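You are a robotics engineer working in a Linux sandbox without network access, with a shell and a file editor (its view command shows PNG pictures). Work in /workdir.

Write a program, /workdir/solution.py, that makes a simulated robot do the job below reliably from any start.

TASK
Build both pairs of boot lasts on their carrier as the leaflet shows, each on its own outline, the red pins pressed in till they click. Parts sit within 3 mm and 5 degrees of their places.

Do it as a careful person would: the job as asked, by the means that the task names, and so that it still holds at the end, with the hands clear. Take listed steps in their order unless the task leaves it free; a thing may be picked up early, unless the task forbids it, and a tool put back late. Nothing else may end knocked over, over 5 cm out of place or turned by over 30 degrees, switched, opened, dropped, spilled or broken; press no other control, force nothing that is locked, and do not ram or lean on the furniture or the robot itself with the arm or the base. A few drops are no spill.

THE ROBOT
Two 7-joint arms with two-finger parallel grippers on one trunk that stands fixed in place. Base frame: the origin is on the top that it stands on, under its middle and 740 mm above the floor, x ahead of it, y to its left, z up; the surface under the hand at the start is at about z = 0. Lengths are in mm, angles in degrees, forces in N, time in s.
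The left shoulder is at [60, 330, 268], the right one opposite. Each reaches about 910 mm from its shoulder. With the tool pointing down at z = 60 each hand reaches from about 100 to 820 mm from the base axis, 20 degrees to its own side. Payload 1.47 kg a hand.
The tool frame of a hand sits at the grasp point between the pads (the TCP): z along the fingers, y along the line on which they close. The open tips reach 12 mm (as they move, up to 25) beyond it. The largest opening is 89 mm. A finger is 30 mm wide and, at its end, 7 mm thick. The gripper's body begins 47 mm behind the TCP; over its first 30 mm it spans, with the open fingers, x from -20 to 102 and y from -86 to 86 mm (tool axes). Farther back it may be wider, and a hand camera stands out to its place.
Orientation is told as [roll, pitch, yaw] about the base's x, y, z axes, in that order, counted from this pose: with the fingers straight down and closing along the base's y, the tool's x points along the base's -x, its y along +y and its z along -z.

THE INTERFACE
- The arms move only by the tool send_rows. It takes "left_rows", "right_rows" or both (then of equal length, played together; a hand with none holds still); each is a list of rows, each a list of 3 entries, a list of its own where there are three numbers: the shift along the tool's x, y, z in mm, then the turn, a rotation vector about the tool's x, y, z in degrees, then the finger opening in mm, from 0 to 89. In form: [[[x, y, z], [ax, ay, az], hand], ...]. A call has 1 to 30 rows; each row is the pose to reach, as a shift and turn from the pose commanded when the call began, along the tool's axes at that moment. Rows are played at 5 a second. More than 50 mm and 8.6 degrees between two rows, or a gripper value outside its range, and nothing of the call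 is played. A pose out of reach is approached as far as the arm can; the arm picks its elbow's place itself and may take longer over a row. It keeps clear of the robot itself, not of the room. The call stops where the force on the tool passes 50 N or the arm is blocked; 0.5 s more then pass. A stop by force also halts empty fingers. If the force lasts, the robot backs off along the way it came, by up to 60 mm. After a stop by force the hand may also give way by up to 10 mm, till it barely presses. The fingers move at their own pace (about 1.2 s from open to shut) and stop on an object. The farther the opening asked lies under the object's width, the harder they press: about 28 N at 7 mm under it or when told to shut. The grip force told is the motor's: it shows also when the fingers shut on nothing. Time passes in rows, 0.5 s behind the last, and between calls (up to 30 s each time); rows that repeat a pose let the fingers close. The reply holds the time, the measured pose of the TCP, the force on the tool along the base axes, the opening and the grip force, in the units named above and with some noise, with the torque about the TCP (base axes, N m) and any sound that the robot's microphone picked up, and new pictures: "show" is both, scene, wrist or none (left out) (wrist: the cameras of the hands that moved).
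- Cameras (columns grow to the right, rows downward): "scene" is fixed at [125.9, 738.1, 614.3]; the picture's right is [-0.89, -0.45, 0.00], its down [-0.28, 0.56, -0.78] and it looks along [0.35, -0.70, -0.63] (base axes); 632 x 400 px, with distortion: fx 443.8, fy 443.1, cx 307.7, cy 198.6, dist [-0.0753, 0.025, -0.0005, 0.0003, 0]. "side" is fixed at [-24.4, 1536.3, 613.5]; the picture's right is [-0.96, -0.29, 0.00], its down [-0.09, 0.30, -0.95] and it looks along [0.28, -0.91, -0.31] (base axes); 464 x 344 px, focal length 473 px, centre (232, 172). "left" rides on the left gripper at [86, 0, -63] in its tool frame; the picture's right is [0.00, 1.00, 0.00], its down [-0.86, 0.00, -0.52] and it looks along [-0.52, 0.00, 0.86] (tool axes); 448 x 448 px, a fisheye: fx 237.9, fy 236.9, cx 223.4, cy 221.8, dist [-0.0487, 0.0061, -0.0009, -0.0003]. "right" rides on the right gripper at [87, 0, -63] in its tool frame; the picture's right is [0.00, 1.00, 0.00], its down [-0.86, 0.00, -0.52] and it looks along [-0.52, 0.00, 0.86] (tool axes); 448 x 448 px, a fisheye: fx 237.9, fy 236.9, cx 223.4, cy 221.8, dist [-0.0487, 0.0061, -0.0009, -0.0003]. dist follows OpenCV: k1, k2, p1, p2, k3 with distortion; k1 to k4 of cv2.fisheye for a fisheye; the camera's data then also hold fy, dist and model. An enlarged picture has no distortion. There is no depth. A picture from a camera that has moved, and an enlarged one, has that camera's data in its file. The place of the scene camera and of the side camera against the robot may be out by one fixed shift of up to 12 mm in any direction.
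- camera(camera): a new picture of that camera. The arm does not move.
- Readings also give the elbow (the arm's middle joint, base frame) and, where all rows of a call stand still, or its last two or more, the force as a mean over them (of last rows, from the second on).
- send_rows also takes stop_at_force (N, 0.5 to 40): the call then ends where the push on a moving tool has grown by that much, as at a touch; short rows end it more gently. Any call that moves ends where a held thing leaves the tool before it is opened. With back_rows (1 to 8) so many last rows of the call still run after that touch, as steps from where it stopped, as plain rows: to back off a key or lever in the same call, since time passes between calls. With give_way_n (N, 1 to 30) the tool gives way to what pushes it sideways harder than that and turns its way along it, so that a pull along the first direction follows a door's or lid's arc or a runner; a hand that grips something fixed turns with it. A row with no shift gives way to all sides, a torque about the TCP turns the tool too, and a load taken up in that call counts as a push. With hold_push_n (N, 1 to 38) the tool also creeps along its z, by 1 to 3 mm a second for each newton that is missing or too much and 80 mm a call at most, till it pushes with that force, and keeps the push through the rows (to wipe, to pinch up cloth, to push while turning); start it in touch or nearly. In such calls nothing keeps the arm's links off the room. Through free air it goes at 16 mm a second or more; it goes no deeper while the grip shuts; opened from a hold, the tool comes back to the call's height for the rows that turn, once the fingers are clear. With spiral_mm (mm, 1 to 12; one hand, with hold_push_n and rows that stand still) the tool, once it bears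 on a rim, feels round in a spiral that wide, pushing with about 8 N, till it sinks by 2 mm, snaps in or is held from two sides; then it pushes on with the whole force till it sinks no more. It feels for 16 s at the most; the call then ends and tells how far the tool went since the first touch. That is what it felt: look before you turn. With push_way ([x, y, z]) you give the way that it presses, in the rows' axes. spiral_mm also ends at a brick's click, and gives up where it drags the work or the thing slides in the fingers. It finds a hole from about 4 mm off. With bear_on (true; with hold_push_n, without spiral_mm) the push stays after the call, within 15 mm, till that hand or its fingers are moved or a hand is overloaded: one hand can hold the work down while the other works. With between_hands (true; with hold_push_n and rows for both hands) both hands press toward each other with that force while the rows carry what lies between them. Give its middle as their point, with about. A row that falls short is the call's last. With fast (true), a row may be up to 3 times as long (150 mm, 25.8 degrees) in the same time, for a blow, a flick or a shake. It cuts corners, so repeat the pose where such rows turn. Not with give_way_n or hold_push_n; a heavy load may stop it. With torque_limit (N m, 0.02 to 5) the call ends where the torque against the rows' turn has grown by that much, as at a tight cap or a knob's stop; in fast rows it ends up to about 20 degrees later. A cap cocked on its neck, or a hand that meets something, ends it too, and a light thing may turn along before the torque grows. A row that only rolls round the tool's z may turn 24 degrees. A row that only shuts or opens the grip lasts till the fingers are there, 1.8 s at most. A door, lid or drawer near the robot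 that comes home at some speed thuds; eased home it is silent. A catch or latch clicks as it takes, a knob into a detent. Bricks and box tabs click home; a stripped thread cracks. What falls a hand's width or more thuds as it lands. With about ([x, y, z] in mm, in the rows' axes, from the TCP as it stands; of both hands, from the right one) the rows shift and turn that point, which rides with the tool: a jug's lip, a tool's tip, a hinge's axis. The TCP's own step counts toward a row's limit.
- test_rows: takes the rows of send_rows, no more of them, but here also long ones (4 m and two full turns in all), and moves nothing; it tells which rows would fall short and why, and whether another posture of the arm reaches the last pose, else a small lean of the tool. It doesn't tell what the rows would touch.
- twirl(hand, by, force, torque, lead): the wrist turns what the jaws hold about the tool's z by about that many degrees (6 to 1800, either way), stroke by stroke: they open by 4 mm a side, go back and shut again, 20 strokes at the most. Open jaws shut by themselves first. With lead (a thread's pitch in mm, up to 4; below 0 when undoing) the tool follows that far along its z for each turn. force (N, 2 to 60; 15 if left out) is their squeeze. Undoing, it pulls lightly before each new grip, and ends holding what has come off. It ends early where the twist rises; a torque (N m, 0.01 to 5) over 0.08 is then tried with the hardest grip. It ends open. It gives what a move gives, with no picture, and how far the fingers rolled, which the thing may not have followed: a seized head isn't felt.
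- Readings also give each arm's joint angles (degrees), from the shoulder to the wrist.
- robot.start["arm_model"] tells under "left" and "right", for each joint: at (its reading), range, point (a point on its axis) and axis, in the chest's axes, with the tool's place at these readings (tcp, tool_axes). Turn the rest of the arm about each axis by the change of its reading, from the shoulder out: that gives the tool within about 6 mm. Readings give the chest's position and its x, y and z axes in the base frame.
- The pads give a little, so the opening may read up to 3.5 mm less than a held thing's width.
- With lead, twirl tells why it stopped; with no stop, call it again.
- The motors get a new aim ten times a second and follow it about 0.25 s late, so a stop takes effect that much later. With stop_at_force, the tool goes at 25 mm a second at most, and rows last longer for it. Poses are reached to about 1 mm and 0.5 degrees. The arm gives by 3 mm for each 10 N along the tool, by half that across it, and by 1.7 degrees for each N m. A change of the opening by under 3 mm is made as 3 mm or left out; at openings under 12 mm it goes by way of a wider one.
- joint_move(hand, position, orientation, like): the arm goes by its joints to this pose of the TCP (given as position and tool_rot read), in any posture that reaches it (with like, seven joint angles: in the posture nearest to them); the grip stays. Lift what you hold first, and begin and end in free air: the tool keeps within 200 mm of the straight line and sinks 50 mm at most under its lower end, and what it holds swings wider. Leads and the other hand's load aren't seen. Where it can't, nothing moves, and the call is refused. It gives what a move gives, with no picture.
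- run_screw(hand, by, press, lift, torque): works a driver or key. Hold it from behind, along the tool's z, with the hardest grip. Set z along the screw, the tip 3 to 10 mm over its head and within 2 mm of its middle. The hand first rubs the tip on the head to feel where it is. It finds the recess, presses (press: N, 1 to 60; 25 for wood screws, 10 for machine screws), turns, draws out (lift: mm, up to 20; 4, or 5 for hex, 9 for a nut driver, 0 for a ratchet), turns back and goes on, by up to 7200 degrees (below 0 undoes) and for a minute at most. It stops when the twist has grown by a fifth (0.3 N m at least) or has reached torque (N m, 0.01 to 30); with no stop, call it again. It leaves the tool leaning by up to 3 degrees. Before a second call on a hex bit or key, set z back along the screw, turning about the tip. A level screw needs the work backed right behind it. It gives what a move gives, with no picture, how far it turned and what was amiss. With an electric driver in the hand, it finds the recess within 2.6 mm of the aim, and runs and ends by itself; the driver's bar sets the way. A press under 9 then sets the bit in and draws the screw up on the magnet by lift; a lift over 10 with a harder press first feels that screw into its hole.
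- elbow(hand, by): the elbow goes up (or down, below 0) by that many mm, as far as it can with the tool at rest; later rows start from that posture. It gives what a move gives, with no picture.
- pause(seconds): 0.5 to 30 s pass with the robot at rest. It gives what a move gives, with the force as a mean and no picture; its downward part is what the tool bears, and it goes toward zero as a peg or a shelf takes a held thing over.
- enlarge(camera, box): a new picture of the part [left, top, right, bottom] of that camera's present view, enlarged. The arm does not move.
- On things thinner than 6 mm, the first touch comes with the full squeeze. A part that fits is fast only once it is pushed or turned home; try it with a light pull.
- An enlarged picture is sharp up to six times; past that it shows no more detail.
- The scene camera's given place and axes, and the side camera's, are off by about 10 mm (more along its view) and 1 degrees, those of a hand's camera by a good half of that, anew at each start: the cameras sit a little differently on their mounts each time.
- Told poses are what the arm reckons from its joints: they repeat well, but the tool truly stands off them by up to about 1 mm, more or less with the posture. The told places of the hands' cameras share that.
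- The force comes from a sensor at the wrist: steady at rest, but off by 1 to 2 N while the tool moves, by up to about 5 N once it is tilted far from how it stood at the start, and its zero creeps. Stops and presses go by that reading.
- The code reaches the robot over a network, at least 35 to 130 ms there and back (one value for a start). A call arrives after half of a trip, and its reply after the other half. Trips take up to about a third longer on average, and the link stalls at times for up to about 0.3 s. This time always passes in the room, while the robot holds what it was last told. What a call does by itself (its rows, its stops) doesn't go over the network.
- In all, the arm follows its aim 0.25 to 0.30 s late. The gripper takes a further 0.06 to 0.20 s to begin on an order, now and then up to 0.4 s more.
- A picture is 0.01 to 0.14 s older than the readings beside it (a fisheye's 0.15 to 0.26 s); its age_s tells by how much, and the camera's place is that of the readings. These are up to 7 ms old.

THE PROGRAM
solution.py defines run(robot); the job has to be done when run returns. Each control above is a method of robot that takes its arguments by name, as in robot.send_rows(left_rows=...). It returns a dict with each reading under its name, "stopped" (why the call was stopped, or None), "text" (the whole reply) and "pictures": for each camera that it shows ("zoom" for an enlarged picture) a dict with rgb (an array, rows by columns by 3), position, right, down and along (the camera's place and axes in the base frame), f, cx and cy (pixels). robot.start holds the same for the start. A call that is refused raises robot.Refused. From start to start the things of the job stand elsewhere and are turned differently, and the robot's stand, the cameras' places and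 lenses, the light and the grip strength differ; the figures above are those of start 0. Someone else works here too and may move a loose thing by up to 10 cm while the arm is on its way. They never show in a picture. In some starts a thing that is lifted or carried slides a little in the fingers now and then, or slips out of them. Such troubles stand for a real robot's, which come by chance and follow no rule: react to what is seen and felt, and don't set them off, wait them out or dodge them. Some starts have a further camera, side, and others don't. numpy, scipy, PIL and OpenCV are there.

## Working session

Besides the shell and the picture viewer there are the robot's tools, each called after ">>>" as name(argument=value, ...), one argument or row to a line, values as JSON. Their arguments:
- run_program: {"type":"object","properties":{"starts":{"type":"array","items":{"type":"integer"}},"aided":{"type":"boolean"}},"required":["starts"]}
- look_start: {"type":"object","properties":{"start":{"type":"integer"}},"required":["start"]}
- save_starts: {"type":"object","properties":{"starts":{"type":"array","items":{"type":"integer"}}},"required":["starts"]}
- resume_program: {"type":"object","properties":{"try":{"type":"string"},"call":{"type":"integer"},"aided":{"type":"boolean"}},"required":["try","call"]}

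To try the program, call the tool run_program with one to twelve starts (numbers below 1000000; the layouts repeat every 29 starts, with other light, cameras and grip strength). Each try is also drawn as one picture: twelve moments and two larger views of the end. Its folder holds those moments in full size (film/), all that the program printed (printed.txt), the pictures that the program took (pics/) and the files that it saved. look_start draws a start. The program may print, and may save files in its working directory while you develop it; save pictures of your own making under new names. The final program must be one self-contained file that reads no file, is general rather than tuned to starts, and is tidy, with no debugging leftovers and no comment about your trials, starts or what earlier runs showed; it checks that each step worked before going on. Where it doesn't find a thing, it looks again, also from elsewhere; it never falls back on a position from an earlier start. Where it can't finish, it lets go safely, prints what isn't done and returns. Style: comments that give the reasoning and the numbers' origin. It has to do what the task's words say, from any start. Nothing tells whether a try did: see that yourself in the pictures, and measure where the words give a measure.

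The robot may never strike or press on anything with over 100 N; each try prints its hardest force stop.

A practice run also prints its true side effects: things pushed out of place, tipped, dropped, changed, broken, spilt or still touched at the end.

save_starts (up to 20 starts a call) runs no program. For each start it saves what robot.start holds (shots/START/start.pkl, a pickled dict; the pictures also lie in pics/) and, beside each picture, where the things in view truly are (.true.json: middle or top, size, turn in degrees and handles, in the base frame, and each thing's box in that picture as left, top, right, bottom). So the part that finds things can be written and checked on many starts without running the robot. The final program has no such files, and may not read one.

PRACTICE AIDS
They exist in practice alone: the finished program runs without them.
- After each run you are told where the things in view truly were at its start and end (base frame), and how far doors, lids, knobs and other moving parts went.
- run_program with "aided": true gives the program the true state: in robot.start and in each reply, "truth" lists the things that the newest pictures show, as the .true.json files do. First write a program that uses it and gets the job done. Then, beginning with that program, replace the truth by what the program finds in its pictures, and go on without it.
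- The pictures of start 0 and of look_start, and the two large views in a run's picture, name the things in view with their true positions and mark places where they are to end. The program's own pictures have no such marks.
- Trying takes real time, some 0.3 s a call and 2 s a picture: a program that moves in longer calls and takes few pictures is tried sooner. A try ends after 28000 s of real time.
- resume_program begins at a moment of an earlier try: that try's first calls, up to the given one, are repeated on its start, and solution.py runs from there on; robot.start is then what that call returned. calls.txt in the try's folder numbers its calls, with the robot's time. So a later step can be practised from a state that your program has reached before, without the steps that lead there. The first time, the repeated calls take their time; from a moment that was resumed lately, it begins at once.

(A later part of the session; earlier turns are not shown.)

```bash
        else:       # one more grip from upright, two from a side, three from upside down
            still_to_do = SECOND_GRIP * (1 if up[2] == 1 else 4 if up[2] > -0.5 else 7)
        if above_floor(tool, width, 2):
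            ways.append((still_to_do + lean_cost(tool), tool))
    return sorted(ways, key=lambda way: way[0])


def cheapest(options, surcharge):
    """The best of the (cost, ...) options; the slow surcharge is reckoned only while it matters."""
    best = (np.inf,)
    for cost, *option in sorted(options, key=lambda option: option[0]):
        if cost >= best[0]:
            break
        cost += surcharge(*option)
        if cost < best[0]:
            best = (cost, *option)
    return best


class Bench:
    """What is known of the table: where the things are and where there is room."""
    CELL = 10
    GRID = np.moveaxis(np.mgrid[-200:1000:CELL, -1000:1000:CELL, 0:1], 0, -1)[:, :, 0].astype(float)

    def __init__(self):
        self.carrier = Thing(Carrier(), None)
        self.loose, self.holders, self.built = [], [], {}       # built: by (kind, seat)
        self.held = None
        self.bare = np.zeros(self.GRID.shape[:2], bool)         # where green table was seen
        self.flat = self.bare.copy()                            # that, the trays and the carrier
        self.heights = np.zeros(self.bare.shape)
        self.letdowns = []                                      # tool poses that have not worked

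    def things(self, but=None):
        return [thing for thing in (self.carrier, *self.loose, *self.holders, *self.built.values(),
                                    self.held) if thing not in (None, but)]

    def map_room(self, view):
        """What is neither table, tray nor carrier may rise as steeply as the leaflet does."""
        points = self.GRID.reshape(-1, 3)
        self.bare |= ((sample(view.mask("green"), view.project(self.GRID)) > 0)
                      & view.shows(points, []).reshape(self.bare.shape))
        self.flat |= self.bare | self.on_carrier(self.GRID, 20)
        for thing in self.loose:
            self.flat |= norm(self.GRID - thing.centre, axis=2) < 80
        self.heights = 1.4 * self.CELL * distance_transform_edt(~self.flat)

    def on_carrier(self, points, margin):
        local = moved(inv(self.carrier.frame), points)[..., :2]
        return (abs(local) < self.carrier.shape.border[2, :2] + margin).all(-1)

    def move_carrier(self, frame):
        shift = frame @ inv(self.carrier.frame)
        for thing in (self.carrier, *self.built.values()):
            thing.frame = shift @ thing.frame

    def free_spots(self, radius):
        """(Cost, point) of the places on the bare table with that much room."""
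        room = self.CELL * distance_transform_edt(self.bare & ~self.on_carrier(self.GRID, 5))
        for thing in self.loose + self.holders:
            room = np.minimum(room, norm((self.GRID - thing.centre)[..., :2], axis=2)
                              - thing.shape.radius)
        room, points = room[::3, ::3], self.GRID[::3, ::3]
        fits = room >= min(radius, room.max())
        return list(zip(np.maximum(90 - room[fits], 0) / 30, points[fits]))

    def hindrance(self, tool, openings, but=None):
        """The cost of the hand's coming down to this pose: infinite if it meets a known thing."""
        points = np.vstack([thing.cloud for thing in self.things(but)])
        points = points[norm(points - tool[:3, 3], axis=1) < 260]
        if any(hand_meets(backed_off(tool, by), opening, points, 1.2)
               for by in (0, 12, 25, 45) for opening in openings):
            return np.inf
        corners = moved(tool, hand_corners(openings[-1]))
        cells = ((corners - self.GRID[0, 0])[:, :2] / self.CELL).round().astype(int)
        ground = self.heights[tuple(np.clip(cells, 0, np.array(self.bare.shape) - 1).T)]
        return (max((np.minimum(ground, 260) - corners[:, 2]).max(), 0) / 10
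                + 2 * sum(close(tool, other, 15, 20) for other in self.letdowns))


def backed_off(tool, by):
    """The pose that much higher, reached as nearly straight up as the pads' plane allows."""
    way = np.array([0, 0, 1]) - tool[2, 1] * tool[:3, 1]
    return pose(by * way / way[2]) @ tool


EOF
sed -i 's/^from scipy.optimize/from scipy.ndimage import distance_transform_edt\nfrom scipy.optimize/' src/a_shapes.py
python3 - <<'EOF'
s=open('/workdir/src/c_arm.py').read()
s=s.replace("    def glance(self)",'''    def strain(self, tool):
        """The cost of a pose for this arm, by its wrist, which lies 247 behind the TCP."""
        wrist = moved(tool, (0, 0, -247))
        reach = self.reach(wrist)
        if reach > FARTHEST or self.reach(tool[:3, 3]) < 150:
            return np.inf
        return ((reach - 430) / 230) ** 4 + (self.bearing(wrist) / 100) ** 2

    def glance(self)''')
open('/workdir/src/c_arm.py','w').write(s)
EOF
rm src/d_job.py; cat > src/e_job.py <<'EOF'
# ---------------------------------------------------------------- the job

ORDER = ("heel piece", "forepart", "instep block", "pin")       # the leaflet's steps
# How far above home a part meets its peg, slot or hole.
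ENTRY = {"heel piece": PEG_TOP, "forepart": 73.5, "instep block": 43.5, "pin": PIN_SHAFT}
CLEAR_Z = 102       # a heel piece on the carrier stands 87 high
TOUCH = 6           # N; the force reading wanders by 1 to 2 while the tool moves
TRIES = 12          # grips for one seat, counting those that only turn the part over


def log(*a): pass


class Job:
    def __init__(self, robot):
        self.link, self.bench = Link(robot), Bench()
        self.arms = [Arm(self.link, "left"), Arm(self.link, "right")]
        self.arm = None         # the one at work; the other is parked
        self.hold = None        # the held part's pose in the tool frame
        self.grip = 0           # the opening at which it was gripped
        self.parts, shapes = {}, {}
        for kind in ORDER:
            for seat, (colour, foot) in enumerate(Carrier.FEET):
                shape = Pin() if kind == "pin" else Piece(kind, colour, foot * (kind == "forepart"))
                self.parts[kind, seat] = shapes.setdefault(shape.name, shape)
        self.grasps = {shape: grasps_on(shape) for shape in shapes.values()}
        self.last_seen = {}     # for each shape, where a part of it went missing

    def missing(self):
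        return (Counter(self.parts.values())
                - Counter(thing.shape for thing in self.bench.things()))

    def lose(self, part):
        self.last_seen[part.shape] = part.centre * (1, 1, 0)
        if part in self.bench.loose:
            self.bench.loose.remove(part)
        if part is self.bench.held:
            self.bench.held = None

    # ------------------------------------------------------------ getting about

    def clear_height(self, tool):
        """The TCP's height at which the hand, so turned, and what it holds clear everything."""
        low = moved(tool, hand_corners(40))[:, 2].min()
        if self.bench.held:
            low = min(low, lowest(self.bench.held.shape, tool @ self.hold))
        return CLEAR_Z + tool[2, 3] - low

    def above(self, tool):
        return at_height(tool, self.clear_height(tool))

    def travel(self, target):
        way = [self.arm.tool] + self.arm.way(self.arm.tool, target, 100)
        self.arm.travel(target, max(map(self.clear_height, way)))

    def park(self):
        """Out to the arm's own side, where the other arm never comes."""
        self.travel(upright(np.r_[self.arm.shoulder + (250, 190 * self.arm.sign), 260], 0))

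    def use(self, arm):
        if arm is not self.arm:
            self.arm = self.arms[arm is self.arms[0]]
            self.park()
            self.arm = arm

    def viewpoint(self, point, bearing, height):
        """The upright pose at that height whose camera aims at the point, as near as it reaches."""
        tool = upright((0, 0, height), bearing)
        camera = tool @ self.arm.mount
        hit = camera[:3, 3] + camera[:3, 2] * (point[2] - camera[2, 3]) / camera[2, 2]
        place = np.clip((point - hit)[:2], (170, -700), (560, 700))     # off the trunk and the wall
        out = place - self.arm.shoulder
        tool[:2, 3] = self.arm.shoulder + unit(out) * np.clip(norm(out), NEAREST, 740 - height / 2)
        return tool

    # ------------------------------------------------------------ looking

    def refit(self, view, thing, spread, search):
        """Corrects the thing's pose by the picture; returns whether it was found there."""
        frame, share = fit(view, thing.shape, thing.frame, spread, search, self.bench.things(thing))
        if share > GOOD_FIT and thing is self.bench.carrier:
            self.bench.move_carrier(frame)
        elif share > GOOD_FIT:
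            thing.frame = frame
        return share > GOOD_FIT

    def spot_carrier(self):
        """Finds the empty carrier, from where the hand is or else from over the table."""
        carrier = self.bench.carrier
        for side in (None, 100, -100, 350):
            if side is not None:
                self.travel(self.viewpoint(np.array([330, side * self.arm.sign, 0]), 0, 290))
            view = self.arm.glance()
            rough = find_carrier(view, carrier.shape)
            if rough is not None:
                carrier.frame, share = fit(view, carrier.shape, rough, (15, 15, 15, 2, 2, 5), 20)
                if share > GOOD_FIT:
                    return
        raise Setback("the carrier is not to be seen")

    def calibrate(self):
        """Finds how the camera truly sits on the hand, from four views round the carrier."""
        arm, carrier, sightings = self.arm, self.bench.carrier, []
        self.spot_carrier()
        centre = carrier.centre
        for turn, height, aside in ((-130, 210, 60), (-45, 140, -40), (45, 210, -40), (130, 140, 60)):
            self.travel(self.viewpoint(centre + (0, aside * arm.sign, 0),
                                       arm.bearing(centre) + arm.sign * turn, height))
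            view = arm.zoom(centre[None], 0.75 * height)
            frame, share = fit(view, carrier.shape, carrier.frame, (15, 15, 15, 2, 2, 5), 24)
            if share > 0.8:
                sightings.append((view.tool, inv(view.frame) @ frame))
        if len(sightings) == 4:
            mount, frame, misfit = calibrated(arm.mount, sightings, carrier.shape)
            log("cal", arm.side, inv(arm.mount) @ mount, frame, misfit)
            if misfit < 0.8:
                arm.mount, carrier.frame = mount, frame
                return
        raise Setback("the views of the carrier do not agree")

    def follow_carrier(self, view):
        """Finds the carrier again in a wide picture, also if someone has moved it by 10 cm."""
        bench, carrier = self.bench, self.bench.carrier
        was, best, best_share = carrier.frame, carrier.frame, 0.7
        shifts = sorted(np.mgrid[-100:101:25, -100:101:25, -1:2].reshape(3, -1).T * (1, 1, 18),
                        key=norm)
        for x, y, turn in shifts:
            bench.move_carrier(pose((x, y, 0)) @ was @ pose(turn=(0, 0, turn)))
            others = bench.things(carrier)
            if len(visible_edges(view, carrier.shape, carrier.frame, others)[0]) < 50:
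                if x == y == turn == 0:
                    break       # too little of it is in this picture to tell
                continue
            frame, share = fit(view, carrier.shape, carrier.frame, (20, 20, 0.5, 0.1, 0.1, 10),
                               20, others)
            if share > best_share:
                best, best_share = frame, share
            if share > 0.85:
                break
        bench.move_carrier(best)

    def survey(self, point, bearing):
        """Looks down on the table round the point, and brings the list of parts up to date."""
        bench = self.bench
        self.use(min(self.arms, key=lambda arm: arm.reach(point) - 150 * (arm is self.arm)))
        arm, lookout = self.arm, self.viewpoint(point, bearing, 290)
        # A second view from 80 mm aside tells parts from their likenesses up on the leaflet.
        swing = -np.copysign(np.degrees(80 / arm.reach(lookout[:3, 3])), arm.bearing(lookout[:3, 3]))
        self.travel(turned_about(np.r_[arm.shoulder, 0], (0, 0, swing)) @ lookout)
        witness = arm.glance()
        arm.opening = OPEN
        self.travel(lookout)
        wide = arm.glance()
        self.follow_carrier(wide)
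        for part in list(bench.loose):
            share = coloured(wide, part, bench.things(part))
            if share is not None and share < 0.85:
                self.lose(part)
        for colour in ("yellow", "blue", "red"):
            spots = [spot for spot in patches(wide, colour, bench.things())
                     if spot[0] > -30 and abs(spot[1] - point[1]) < 230 and norm(spot - point) < 400]
            spots.sort(key=lambda spot: norm(spot - point))
            views = {}
            for askew, index in np.ndindex(2, min(len(spots), 6)):
                shapes = [shape for shape in self.missing() if shape.colour == colour
                          and (shape in self.last_seen or not askew)]
                if not shapes or askew and (index not in views or norm(spots[index] - point) > 160):
                    continue
                if not askew:
                    views[index] = arm.zoom(spots[index][None], 55 if colour == "red" else 80)
                part = recognise(views[index], spots[index], shapes, bench.things(), askew)
                log("spot", colour, askew, spots[index], part and (part.shape.name, coloured(witness, part, bench.things())), part and part.frame)
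                if part and self.is_real(part, witness):
                    self.enlist(part, views.pop(index))
        bench.map_room(witness)
        bench.map_room(wide)

    def is_real(self, part, witness):
        """Whether the second view bears the part out, and no known thing is in its place."""
        share, core = coloured(witness, part, self.bench.things()), part.cloud[::5]
        return ((share is None or share > 0.7) and lowest(part.shape, part.frame) > -20
                and all(thing.shape.solid(moved(inv(thing.frame), core), -1).mean() < 0.4
                        for thing in self.bench.loose + list(self.bench.built.values())
                        if thing.shape.colour == part.shape.colour))

    def enlist(self, part, view):
        bench = self.bench
        if part.shape.kind == "pin" and tilt(part.frame) < 12 and not bench.on_carrier(part.centre, 0):
            # Only a holder keeps a pin upright, which tells its height better than its size does.
            head = view.on_level(view.project(moved(part.frame, (0, 0, 40))), TRAY_Z + 40)
            part.frame = pose(head - (0, 0, 40))
            bench.holders = [holder for holder in bench.holders
                             if not close(holder.frame, part.frame, 20, 180)]
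            bench.holders.append(Thing(Holder(), part.frame))
        bench.loose.append(part)

    def search(self, shape):
        """Looks for a missing part where it was last seen, then all over the table."""
        def at_hand():
            return any(part.shape is shape for part in self.bench.loose)

        if shape in self.last_seen:
            point = self.last_seen[shape]
            for bearing in (0, 100, -100):
                if shape in self.missing():
                    self.survey(point, bearing)
            del self.last_seen[shape]
        for bearing, x in ((0, 300), (80, 350), (-80, 250)):
            for y in (-550, -300, 0, 300, 550):
                if not at_hand():
                    self.last_seen[shape] = np.array([x, y, 0])
                    self.survey(np.array([x, y, 0]), bearing)
        if not at_hand():
            raise Setback("it is nowhere to be seen")

    def look_at_held(self):
        """Measures how the part lies in the fingers; it may have slid or swung between them."""
        arm, part = self.arm, self.bench.held
        part.frame = arm.tool @ self.hold
        if arm.width < 3:
            raise Slipped("the part slipped out of the fingers")
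        view = arm.zoom(part.cloud, 6)
        best, best_share = fit(view, part.shape, part.frame, (2, 2, 2, 4, 4, 4), 3)
        if best_share < 0.75:
            view = arm.zoom(part.cloud, 20)
            for x, z, swing in np.mgrid[-8:9:8, -6:19:6, -45:46:15].reshape(3, -1).T:
                guess = view.tool @ pose((x, 0, z)) @ turned_about((0, 0, 15), (0, swing, 0))
                frame, share = fit(view, part.shape, guess @ self.hold, (6, 6, 6, 10, 10, 10), 5)
                if share > best_share + 0.03:
                    best, best_share = fit(view, part.shape, frame, (2, 2, 2, 4, 4, 4), 2)
        if best_share < 0.55:   # its top is in the hand's shade, so fewer edges show
            raise Setback("the part is not to be made out in the hand")
        part.frame, self.hold = best, inv(view.tool) @ best
        log("hold", pose(turn=(180, 0, 0)) @ self.hold, arm.width)

    def guide(self, kind, seat):
        """The built part whose slot or hole takes this one."""
        return {"heel piece": None, "pin": ("instep block", seat)}.get(kind, ("heel piece", seat))

    def home(self, kind, seat):
        """The part's place: on its outline, but following the slot or hole that takes it."""
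        bench = self.bench
        frame = bench.carrier.frame @ bench.carrier.shape.seats[seat]
        guide = bench.built.get(self.guide(kind, seat))
        if guide:
            mouth = (HOLE_X, 0, LEDGE_Z) if kind == "pin" else (-4, 0, 70)
            frame = pose(np.r_[moved(guide.frame, mouth)[:2], frame[2, 3] + mouth[2]],
                         (0, 0, heading(guide.frame))) @ pose(np.negative(mouth))
        return frame @ pose((HOLE_X, 0, LEDGE_Z - PIN_SHAFT)) if kind == "pin" else frame

    def peephole(self, over, guide):
        """A pose near this one from which the camera sees the guide past the part in the hand."""
        def merit(tool):
            view = View(self.arm.lens, tool, self.arm.mount, self.arm.width)
            held = Thing(self.bench.held.shape, tool @ self.hold)
            return (min(view.shows(guide.cloud[::4], [held], 2).mean(), 0.9)
                    - norm((tool - over)[:3, 3]) / 1000 - abs(self.arm.reach(tool[:3, 3]) - 400) / 2000
                    - self.bench.hindrance(tool, [self.grip], self.bench.held) / 10)

        return max((pose(guide.frame[:3, :3] @ (back, aside, 0) * (1, 1, 0)) @ over
                    for back in (0, -30, -60) for aside in range(-100, 101, 25)), key=merit)

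    def look_at_seat(self, kind, seat):
        """Carries the part to its seat and measures the seat from there."""
        bench, guide = self.bench, self.bench.built.get(self.guide(kind, seat))
        for _ in range(3):
            over = self.above(self.fitting(self.arm, kind, seat, self.hold, self.grip)[1])
            self.travel(self.peephole(over, guide) if guide else over)
            self.look_at_held()
            if guide:
                # It stands flat on the carrier, so only its place and turn are in doubt.
                found = self.refit(self.arm.zoom(guide.cloud, 8), guide, (3, 3, 0.5, 0.5, 0.5, 3), 4)
            else:
                outline = moved(bench.carrier.frame, bench.carrier.shape.outlines[seat][1])
                found = self.refit(self.arm.zoom(outline, 25), bench.carrier,
                                   (3, 3, 0.5, 0.1, 0.1, 2), 6)
            if found:
                return
            self.follow_carrier(self.arm.glance())
        if guide:
            self.lose(bench.built.pop(self.guide(kind, seat)))
        raise Setback("the seat is not as it was")

    # ------------------------------------------------------------ taking and laying down

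    def fitting(self, arm, kind, seat, hold, width):
        """(Cost, tool pose at home) of fitting the part as it is held."""
        def surcharge(tool):
            return self.bench.hindrance(tool, [width, width + 8], self.bench.held)

        tools = [frame @ inv(hold) for frame in alike(self.parts[kind, seat], self.home(kind, seat))]
        options = [(lean_cost(tool) + arm.strain(tool), tool) for tool in tools if lean(tool) < 46]
        if kind == "pin":   # a pin may be let go part way in, as it is pressed anyway
            options += [(cost + short / 3, raised(tool, short))
                        for cost, tool in options for short in (8, 16)]
        return (cheapest(options, surcharge) + (tools[0],))[:2]

    def choose_grasp(self, parts, task):
        """(Cost, arm, part, tool pose, grasp) of the best way to take one of these parts."""
        shape, bench, outlooks = parts[0].shape, self.bench, {}

        def surcharge(arm, part, tool, grasp):
            floor = max(lowest(shape, part.frame), 0) + 2 * (shape.kind != "pin")
            if not above_floor(tool, grasp.width, min(floor, CARRIER_Z + 2)):
                return np.inf
            cost = self.approach(part, tool, grasp)[0]
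            key = arm, id(grasp)
            if cost < np.inf and key not in outlooks:
                ways = layings(shape, grasp.hold, grasp.width)
                if task:
                    bench.loose.remove(part)
                    ways.append(self.fitting(arm, *task, grasp.hold, grasp.width))
                    bench.loose.append(part)
                outlooks[key] = min((way[0] for way in ways), default=np.inf)
            return cost + outlooks.get(key, 0)

        options = []
        for part in parts:
            for frame in alike(shape, part.frame):
                for grasp in self.grasps[shape]:
                    tool = frame @ inv(grasp.hold)
                    if lean(tool) < STEEPEST and abs(tool[2, 1]) < 0.7:
                        options += [(grasp.cost + lean_cost(tool) + 4 * tool[2, 1] ** 2
                                     + arm.strain(tool) + 0.1 * (arm is not self.arm),
                                     arm, part, tool, grasp) for arm in self.arms]
        return cheapest(options, surcharge)

    def approach(self, part, tool, grasp):
        """(Cost, opening) for coming down on the part: 9 mm to spare a side, or 4 if cramped."""
        return cheapest([(0, min(grasp.width + 18, OPEN)), (1, grasp.width + 8)],
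                        lambda opening: self.bench.hindrance(tool, [grasp.width, opening], part))

    def pick(self, parts, task):
        """Takes one of the parts. Returns False, without moving, if the fingers reach none."""
        for _ in range(3):
            cost, *choice = self.choose_grasp(parts, task)
            if not choice:
                return False
            arm, part, tool, grasp = choice
            log("grasp", cost, arm.side, part.frame, "tool", tool, "hold", grasp.hold, grasp.width)
            part.frame = tool @ grasp.hold
            opening = self.approach(part, tool, grasp)[1]
            self.bench.letdowns.append(tool)    # until it has worked
            self.use(arm)
            arm.opening = min(opening + 20, OPEN)
            over = raised(self.above(backed_off(tool, 45)), 8)
            if abs(arm.read("joint angles")[2]) > 30:   # rows let the elbow wander to a joint's end
                self.travel(raised(over, 50))
                arm.straighten(raised(over, 50))
            self.travel(over)
            self.locate(part, 12)
            if close(part.frame @ inv(grasp.hold), tool, 5, 6):
                break
            self.bench.letdowns.pop()
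        else:
            raise Setback("the part does not keep its place")
        arm.opening = opening
        self.close_on(part, grasp)
        self.bench.letdowns.pop()
        return True

    def locate(self, part, margin):
        standing = part.shape.kind == "pin" and tilt(part.frame) < 3
        spread = (5, 5, 0.7, 0.5, 0.5, 0.1) if standing else (5, 5, 4, 3, 3, 5)
        view = self.arm.zoom(part.cloud, margin)
        if not (self.refit(view, part, spread, 4) or self.refit(view, part, spread, 9)):
            self.lose(part)
            raise Setback("the part is not where it was")

    def close_on(self, part, grasp):
        arm, tool = self.arm, part.frame @ inv(grasp.hold)
        near = backed_off(tool, 45)
        try:
            if not arm.play(arm.way(arm.tool, near, 5) + arm.way(near, tool, 5) + [tool],
                            stop_at_force=TOUCH):
                arm.move(raised(arm.tool, 1))
            self.locate(part, 6)
            # A little short will do, as where a finger rests on a tray's rim.
            if not close(part.frame @ inv(grasp.hold), arm.tool, 4 if grasp.width < 20 else 8, 12):
                raise Setback("the fingers did not get round the part")
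            opening = arm.opening
            arm.set_fingers(0)
            log("gripped", grasp.width, arm.width)
            if abs(arm.width - grasp.width) > 5:
                arm.set_fingers(opening)
                self.lose(part)
                raise Setback("the fingers did not close on the part")
        except Setback:
            arm.move(backed_off(arm.tool, 45))
            raise
        self.bench.loose.remove(part)
        self.bench.held, self.hold, self.grip = part, inv(arm.tool) @ part.frame, arm.width

    def lay_down(self):
        """Sets the held part on the bare table, as nearly upright as this grip allows."""
        arm, bench, part = self.arm, self.bench, self.bench.held
        ways = layings(part.shape, self.hold, self.grip)[:4]
        if not ways:    # then just as it hangs in the upright hand
            tool = upright((0, 0, 0), 0)
            ways = [(0, raised(tool, max(26, -lowest(part.shape, tool @ self.hold))))]
        spots = sorted(bench.free_spots(part.shape.radius + 10), key=lambda spot: spot[0]
                       + arm.strain(upright(spot[1], 0)) + norm(spot[1] - bench.carrier.centre) / 200)
        options = []
        for rank, (_, spot) in enumerate(spots[:20]):
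            for (cost, tool), yaw in product(ways, range(0, 360, 30)):
                tool = pose(spot, (0, 0, yaw)) @ tool
                options.append((cost + rank / 20 + arm.strain(tool)
                                + abs(wrapped(arm.wrist_at(tool))) / 200, tool))
        cost, *choice = cheapest(
            options, lambda tool: bench.hindrance(tool, [min(self.grip + 18, OPEN)], part))
        if not choice:
            raise Setback("there is no room to lay the part down")
        tool, = choice
        log("lay", cost, tool, "part", tool @ self.hold)
        bench.letdowns.append(tool)
        self.travel(self.above(tool))
        near = raised(tool, 8)
        arm.play(arm.way(arm.tool, near, 5) + arm.way(near, raised(tool, -6), 1.5), stop_at_force=4)
        log("laid", inv(tool) @ arm.tool)
        if arm.tool[2, 3] - tool[2, 3] > 25:
            raise Setback("the part did not come down to the table")
        bench.letdowns.pop()
        self.let_go()

    def let_go(self):
        arm, part = self.arm, self.bench.held
        part.frame = arm.tool @ self.hold
        self.lose(part)
        arm.set_fingers(self.grip + 16)
        arm.move(backed_off(arm.tool, 30), 10)

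    # ------------------------------------------------------------ fitting

    def insert(self, kind, seat):
        """Lowers the held part into its seat and lets go. Returns False if this grip won't do."""
        arm, entry = self.arm, ENTRY[kind]
        # A dovetail has its play (2 mm) on the side away from the heel.
        bias = 0.7 if kind in ("forepart", "instep block") else 0
        for ahead, aside in ((0, 0), (0, 0), (1.2, 0), (0, 1.3), (0, -1.3), (-1, 0)):
            self.look_at_seat(kind, seat)
            cost, tool = self.fitting(arm, kind, seat, self.hold, self.grip)
            if cost == np.inf:
                return False
            home = self.home(kind, seat)
            end = tool @ self.hold
            short = end[2, 3] - home[2, 3]

            def at(height, ahead=bias, aside=0):
                return pose(home[:3, :3] @ (ahead, aside, height - short)) @ end @ inv(self.hold)

            def state(tag):
                log(tag, inv(home) @ arm.tool @ self.hold, "F", home[:3, :3].T @ arm.read("wrist_force"), arm.width)

            arm.travel(at(entry + 12), arm.tool[2, 3])
            before = self.hold
            self.look_at_held()
            if not close(before, self.hold, 3, 4):
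                continue
            top, inside = (at(entry + height, bias + ahead, aside) for height in (7, -7))
            free = arm.play(arm.way(arm.tool, top, 3) + arm.way(top, inside, 1.5) + [inside],
                            stop_at_force=TOUCH); state("in")
            self.look_at_held()     # caught on the rim, it may swing in the grip at little force
            if free and close(arm.tool, at(entry - 7), 3.5, 4):
                break
            arm.move(raised(arm.tool, 20), 5)
        else:
            raise Setback("the part does not find its way in")
        # The instep block keeps back against the heel, to pass the forepart's step.
        low = at(short + 3, bias * (kind == "forepart"))
        frames = arm.way(arm.tool, low, 4)
        if kind == "instep block":
            frames = arm.way(arm.tool, raised(low, 15), 4) + arm.way(raised(low, 15), low, 2)
        if not short:
            frames += arm.way(low, raised(low, -10), 1)
        arm.play(frames, stop_at_force=12); state("home")
        part, self.bench.held = self.bench.held, None
        part.frame = arm.tool @ self.hold
        self.bench.loose.append(part)
        arm.set_fingers(self.grip + 8)
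        return True

    def settle(self, kind, seat, part):
        """Presses a part that is in its seat the rest of the way, and checks that it is home."""
        arm, bench, pressed = self.arm, self.bench, False
        for _ in range(4):
            home = self.home(kind, seat)
            self.travel(upright(np.r_[moved(home, PRESS_AT[kind])[:2], 135], heading(home)))
            view = arm.zoom(np.vstack([part.cloud, moved(home, part.shape.corners)]), 8)
            share, part.frame = max(
                (fit(view, part.shape, raised(home, height), (1.5, 1.5, 4, 1.5, 1.5, 1.5), 4,
                     bench.things(part))[::-1] for height in range(0, int(ENTRY[kind]), 5)),
                key=lambda result: result[0])
            off = part.centre - moved(home, part.shape.centre)
            log("settle", share, inv(home) @ part.frame, self.link.clicks)
            if share < GOOD_FIT or norm(off[:2]) > 5:
                break
            if off[2] < 2.2 and (kind != "pin" or pressed):
                bench.loose.remove(part)
                bench.built[kind, seat] = part
                return
            pressed = self.press(kind, raised(home, off[2]), home)
        self.lose(part)
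        raise Setback("the part is not home")

    def press(self, kind, frame, home):
        """Pushes with the shut fingertips, harder till it clicks. Returns whether it went home."""
        arm = self.arm
        arm.set_fingers(0)
        touch, deepest = (upright(moved(at, PRESS_AT[kind]) + (0, 0, fingertip(0)), heading(home))
                          for at in (frame, raised(home, -16)))
        arm.move(raised(touch, 6), 5, stop_at_force=TOUCH)
        clicks = self.link.clicks
        for force in (22, 40) if kind == "pin" else (20,):
            arm.move(deepest, 1, stop_at_force=force)
            log("pressed", force, arm.tool[2, 3] - deepest[2, 3] - 16, arm.read("wrist_force"), self.link.clicks - clicks)
            if self.link.clicks > clicks:
                break
        arm.move(raised(arm.tool, 30))
        arm.opening = 50
        return True

    def build(self, kind, seat):
        """One try at one seat; it may get no further than turning the part over."""
        bench, shape = self.bench, self.parts[kind, seat]
        self.search(shape)
        home = self.home(kind, seat)
        parts = [part for part in bench.loose if part.shape is shape]
        for part in parts:
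            if tilt(part.frame) < 8 and norm((part.centre - moved(home, shape.centre))[:2]) < 3:
                return self.settle(kind, seat, part)
        # What has fallen on the carrier goes first, as it may be in the way.
        strays = [part for part in parts if bench.on_carrier(part.centre, 10)]
        if not (strays and self.pick(strays, (kind, seat)) or self.pick(parts, (kind, seat))):
            raise Setback("the fingers cannot get at the part")
        part = bench.held
        if self.fitting(self.arm, kind, seat, self.hold, self.grip)[0] < np.inf and self.insert(kind, seat):
            self.settle(kind, seat, part)
        else:
            self.travel(self.above(self.arm.tool))
            self.look_at_held()
            self.lay_down()

    def attempt(self, name, step, *arguments):
        try:
            step(*arguments)
            return True
        except Setback as setback:
            log("SETBACK", name, setback)
            if self.bench.held and (isinstance(setback, Slipped) or self.arm.width < 3):
                self.bench.held.frame = self.arm.tool @ self.hold
                self.lose(self.bench.held)
            return False

    def work(self):
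        bench = self.bench
        for arm in self.arms:
            self.use(arm)
            if not any(self.attempt("calibration", self.calibrate) for _ in range(4)):
                return
            # The trays flank the carrier.
            self.attempt("survey", self.survey, bench.carrier.centre + (-60, 290 * arm.sign, 0), 0)
        tries = Counter()
        while True:
            todo = [task for task in self.parts if task not in bench.built]
            due = [task for task in todo if task[0] == todo[0][0] and tries[task] < TRIES]
            if not due:
                return
            tries[due[0]] += 1
            name = self.parts[due[0]].name
            log("=====", due[0], name, tries[due[0]])
            self.attempt(name, self.build, *due[0])
            for _ in range(4):
                if bench.held:
                    self.attempt(name, self.lay_down)
            if bench.held:
                return


PRESS_AT = {"heel piece": (-22, 0, 74), "forepart": (22, 0, DECK_Z), "instep block": (18, 0, 73),
            "pin": (8, 0, PIN_LENGTH)}


def run(robot):
    job = Job(robot)
    job.work()
    job.attempt("parking", job.park)
    for task, shape in job.parts.items():
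        if task not in job.bench.built:
            print(f"Not done: the {shape.name} of last {task[1] + 1}")
            break
EOF
sed -i 's/^from collections import Counter, namedtuple/from collections import Counter, namedtuple\nfrom itertools import product/' src/a_shapes.py
python3 - <<'EOF'
s=open('/workdir/dev/debug.py').read()
s=s.replace("def recognise(view,spot,shapes,things):","def recognise(view,spot,shapes,things,askew):").replace("_rec(view,spot,shapes,things)","_rec(view,spot,shapes,things,askew)")
s=s.replace("    _save(view,t and t.shape,t and t.frame,things,'rec'); return t","""    _save(view,t and t.shape,t and t.frame,things,'rec')
    if _L['t']>100 and not askew: _dump(view,things,spot=spot,shapes=[s.name for s in shapes])
    return t
def _dump(view,things,**kw):
    import pickle
    d={k:v for k,v in view.__dict__.items() if k not in('rgb','hsv','blurs','masks')}
    pickle.dump(dict(view=d,png=cv2.imencode('.png',view.rgb)[1],things=[(getattr(t.shape,'name','holder'),t.frame) for t in things],**kw),open(f"v{_L['n']:03d}.pkl",'wb'))""")
s=s.replace("    if not _L['inrec']:\n","    view.nf=getattr(view,'nf',0)+1\n    if not _L['inrec'] and (view.nf==1 or s>view.top+.05):\n        view.top=s\n")
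open('/workdir/dev/debug.py','w').write(s)
EOF
./mk.sh; cd dev; python3 -c "
from lib import *
for sh in SH['blue'][:3]+SH['red']:
    t=time.time(); G=grasps_on(sh); print(sh.name,len(G),round(time.time()-t,1))
    for up in RESTS[sh.kind]:
        f=righted(up); f=raised(f,-lowest(sh,f)); best=(np.inf,)
        for g in G:
            tool=f@inv(g.hold)
            if lean(tool)<STEEPEST and abs(tool[2,1])<.7 and above_floor(tool,g.width,2*(sh.kind!='pin')):
                w=layings(sh,g.hold,g.width) if sh.kind!='pin' else [(lean_cost(inv(g.hold)),inv(g.hold))]
                if w and w[0][0]+g.cost+lean_cost(tool)<best[0]: best=(w[0][0]+g.cost+lean_cost(tool),lean(tool),tool[2,:2],'w',g.width,lean(w[0][1]),w[0][1][2,:2],(w[0][1]@g.hold)[2,:3])
        print('  ',up,*[round(b,1) if isinstance(b,float) else b for b in best])
"
```

```text
blue heel piece 1536 0.6
   (0, 0, 1) 6.0 0.0 [ 0. -0.] w 41.7 0.0 [ 0. -0.] [0. 0. 1.]
   (0.09, 0.99, -0.08) 11.0 49.8 [0.76 0.09] w 60.0 38.1 [-0.62  0.  ] [0.   0.12 0.99]
   (0.09, -0.99, -0.08) 11.0 49.8 [ 0.76 -0.09] w 60.0 38.1 [-0.62 -0.  ] [ 0.   -0.12  0.99]
   (-1, 0, 0) 9.2 30.0 [-0.5 -0. ] w 40.1 42.5 [ 0.68 -0.  ] [-0.3   0.    0.95]
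   (1, 0, 0) 8.9 37.5 [ 0.61 -0.  ] w 41.1 38.0 [-0.62 -0.  ] [0.25 0.   0.97]
   (0, 0, -1) 27.5 37.5 [-0.61  0.  ] w 42.3 52.5 [0.79 0.  ] [1. 0. 0.]
blue instep block 1532 0.5
   (0, 0, 1) 6.0 0.0 [ 0. -0.] w 48.1 0.0 [ 0. -0.] [0. 0. 1.]
   (-0.66, 0, -0.75) 42.8 3.8 [-0.07  0.  ] w 48.6 3.8 [-0.07  0.  ] [-0.66  0.   -0.75]
   (0.07, 0.97, -0.2) 11.4 56.7 [0.83 0.07] w 50.7 20.2 [-0.35  0.  ] [-0.    0.42  0.91]
   (0.07, -0.97, -0.2) 11.4 56.7 [ 0.83 -0.07] w 50.7 20.2 [-0.35 -0.  ] [-0.   -0.42  0.91]
   (1, 0, 0) 8.5 37.5 [ 0.61 -0.  ] w 46.1 27.7 [-0.47 -0.  ] [0.42 0.   0.91]
   (0.85, 0.5, 0) 11.1 33.6 [-0.22  0.51] w 49.0 50.2 [0.77 0.  ] [0.42 0.   0.91]
   (0.85, -0.5, 0) 11.1 33.6 [-0.22 -0.51] w 49.0 50.2 [0.77 0.  ] [0.42 0.   0.91]
blue left forepart 1088 0.6
   (0, 0, 1) 6.0 0.0 [ 0. -0.] w 55.0 0.0 [ 0. -0.] [0. 0. 1.]
   (0, 0.95, -0.3) 10.6 17.5 [ 0.  -0.3] w 30.0 53.1 [0.  0.8] [0.  0.6 0.8]
   (0, -0.95, -0.3) 13.2 47.6 [0.67 0.3 ] w 39.4 51.4 [-0.62 -0.47] [-0.88  0.    0.47]
   (-0.2, 0, -0.98) 13.4 56.0 [0.83 0.  ] w 55.0 50.6 [-0.77  0.  ] [-0.88  0.    0.47]
   (0.17, 0, -0.99) 42.3 2.2 [0.04 0.  ] w 55.0 2.2 [0.04 0.  ] [ 0.17  0.   -0.99]
red pin 480 0.1
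   (0, 0, 1) 0.0 0.0 [ 0. -0.] w 13.8 0.0 [-0.  0.] [0. 0. 1.]
   (0.99, 0, 0.13) 3.5 45.0 [ 0.71 -0.  ] w 13.8 37.5 [-0.61  0.  ] [ 0. -0.  1.]
   (0, 0, -1) inf
```

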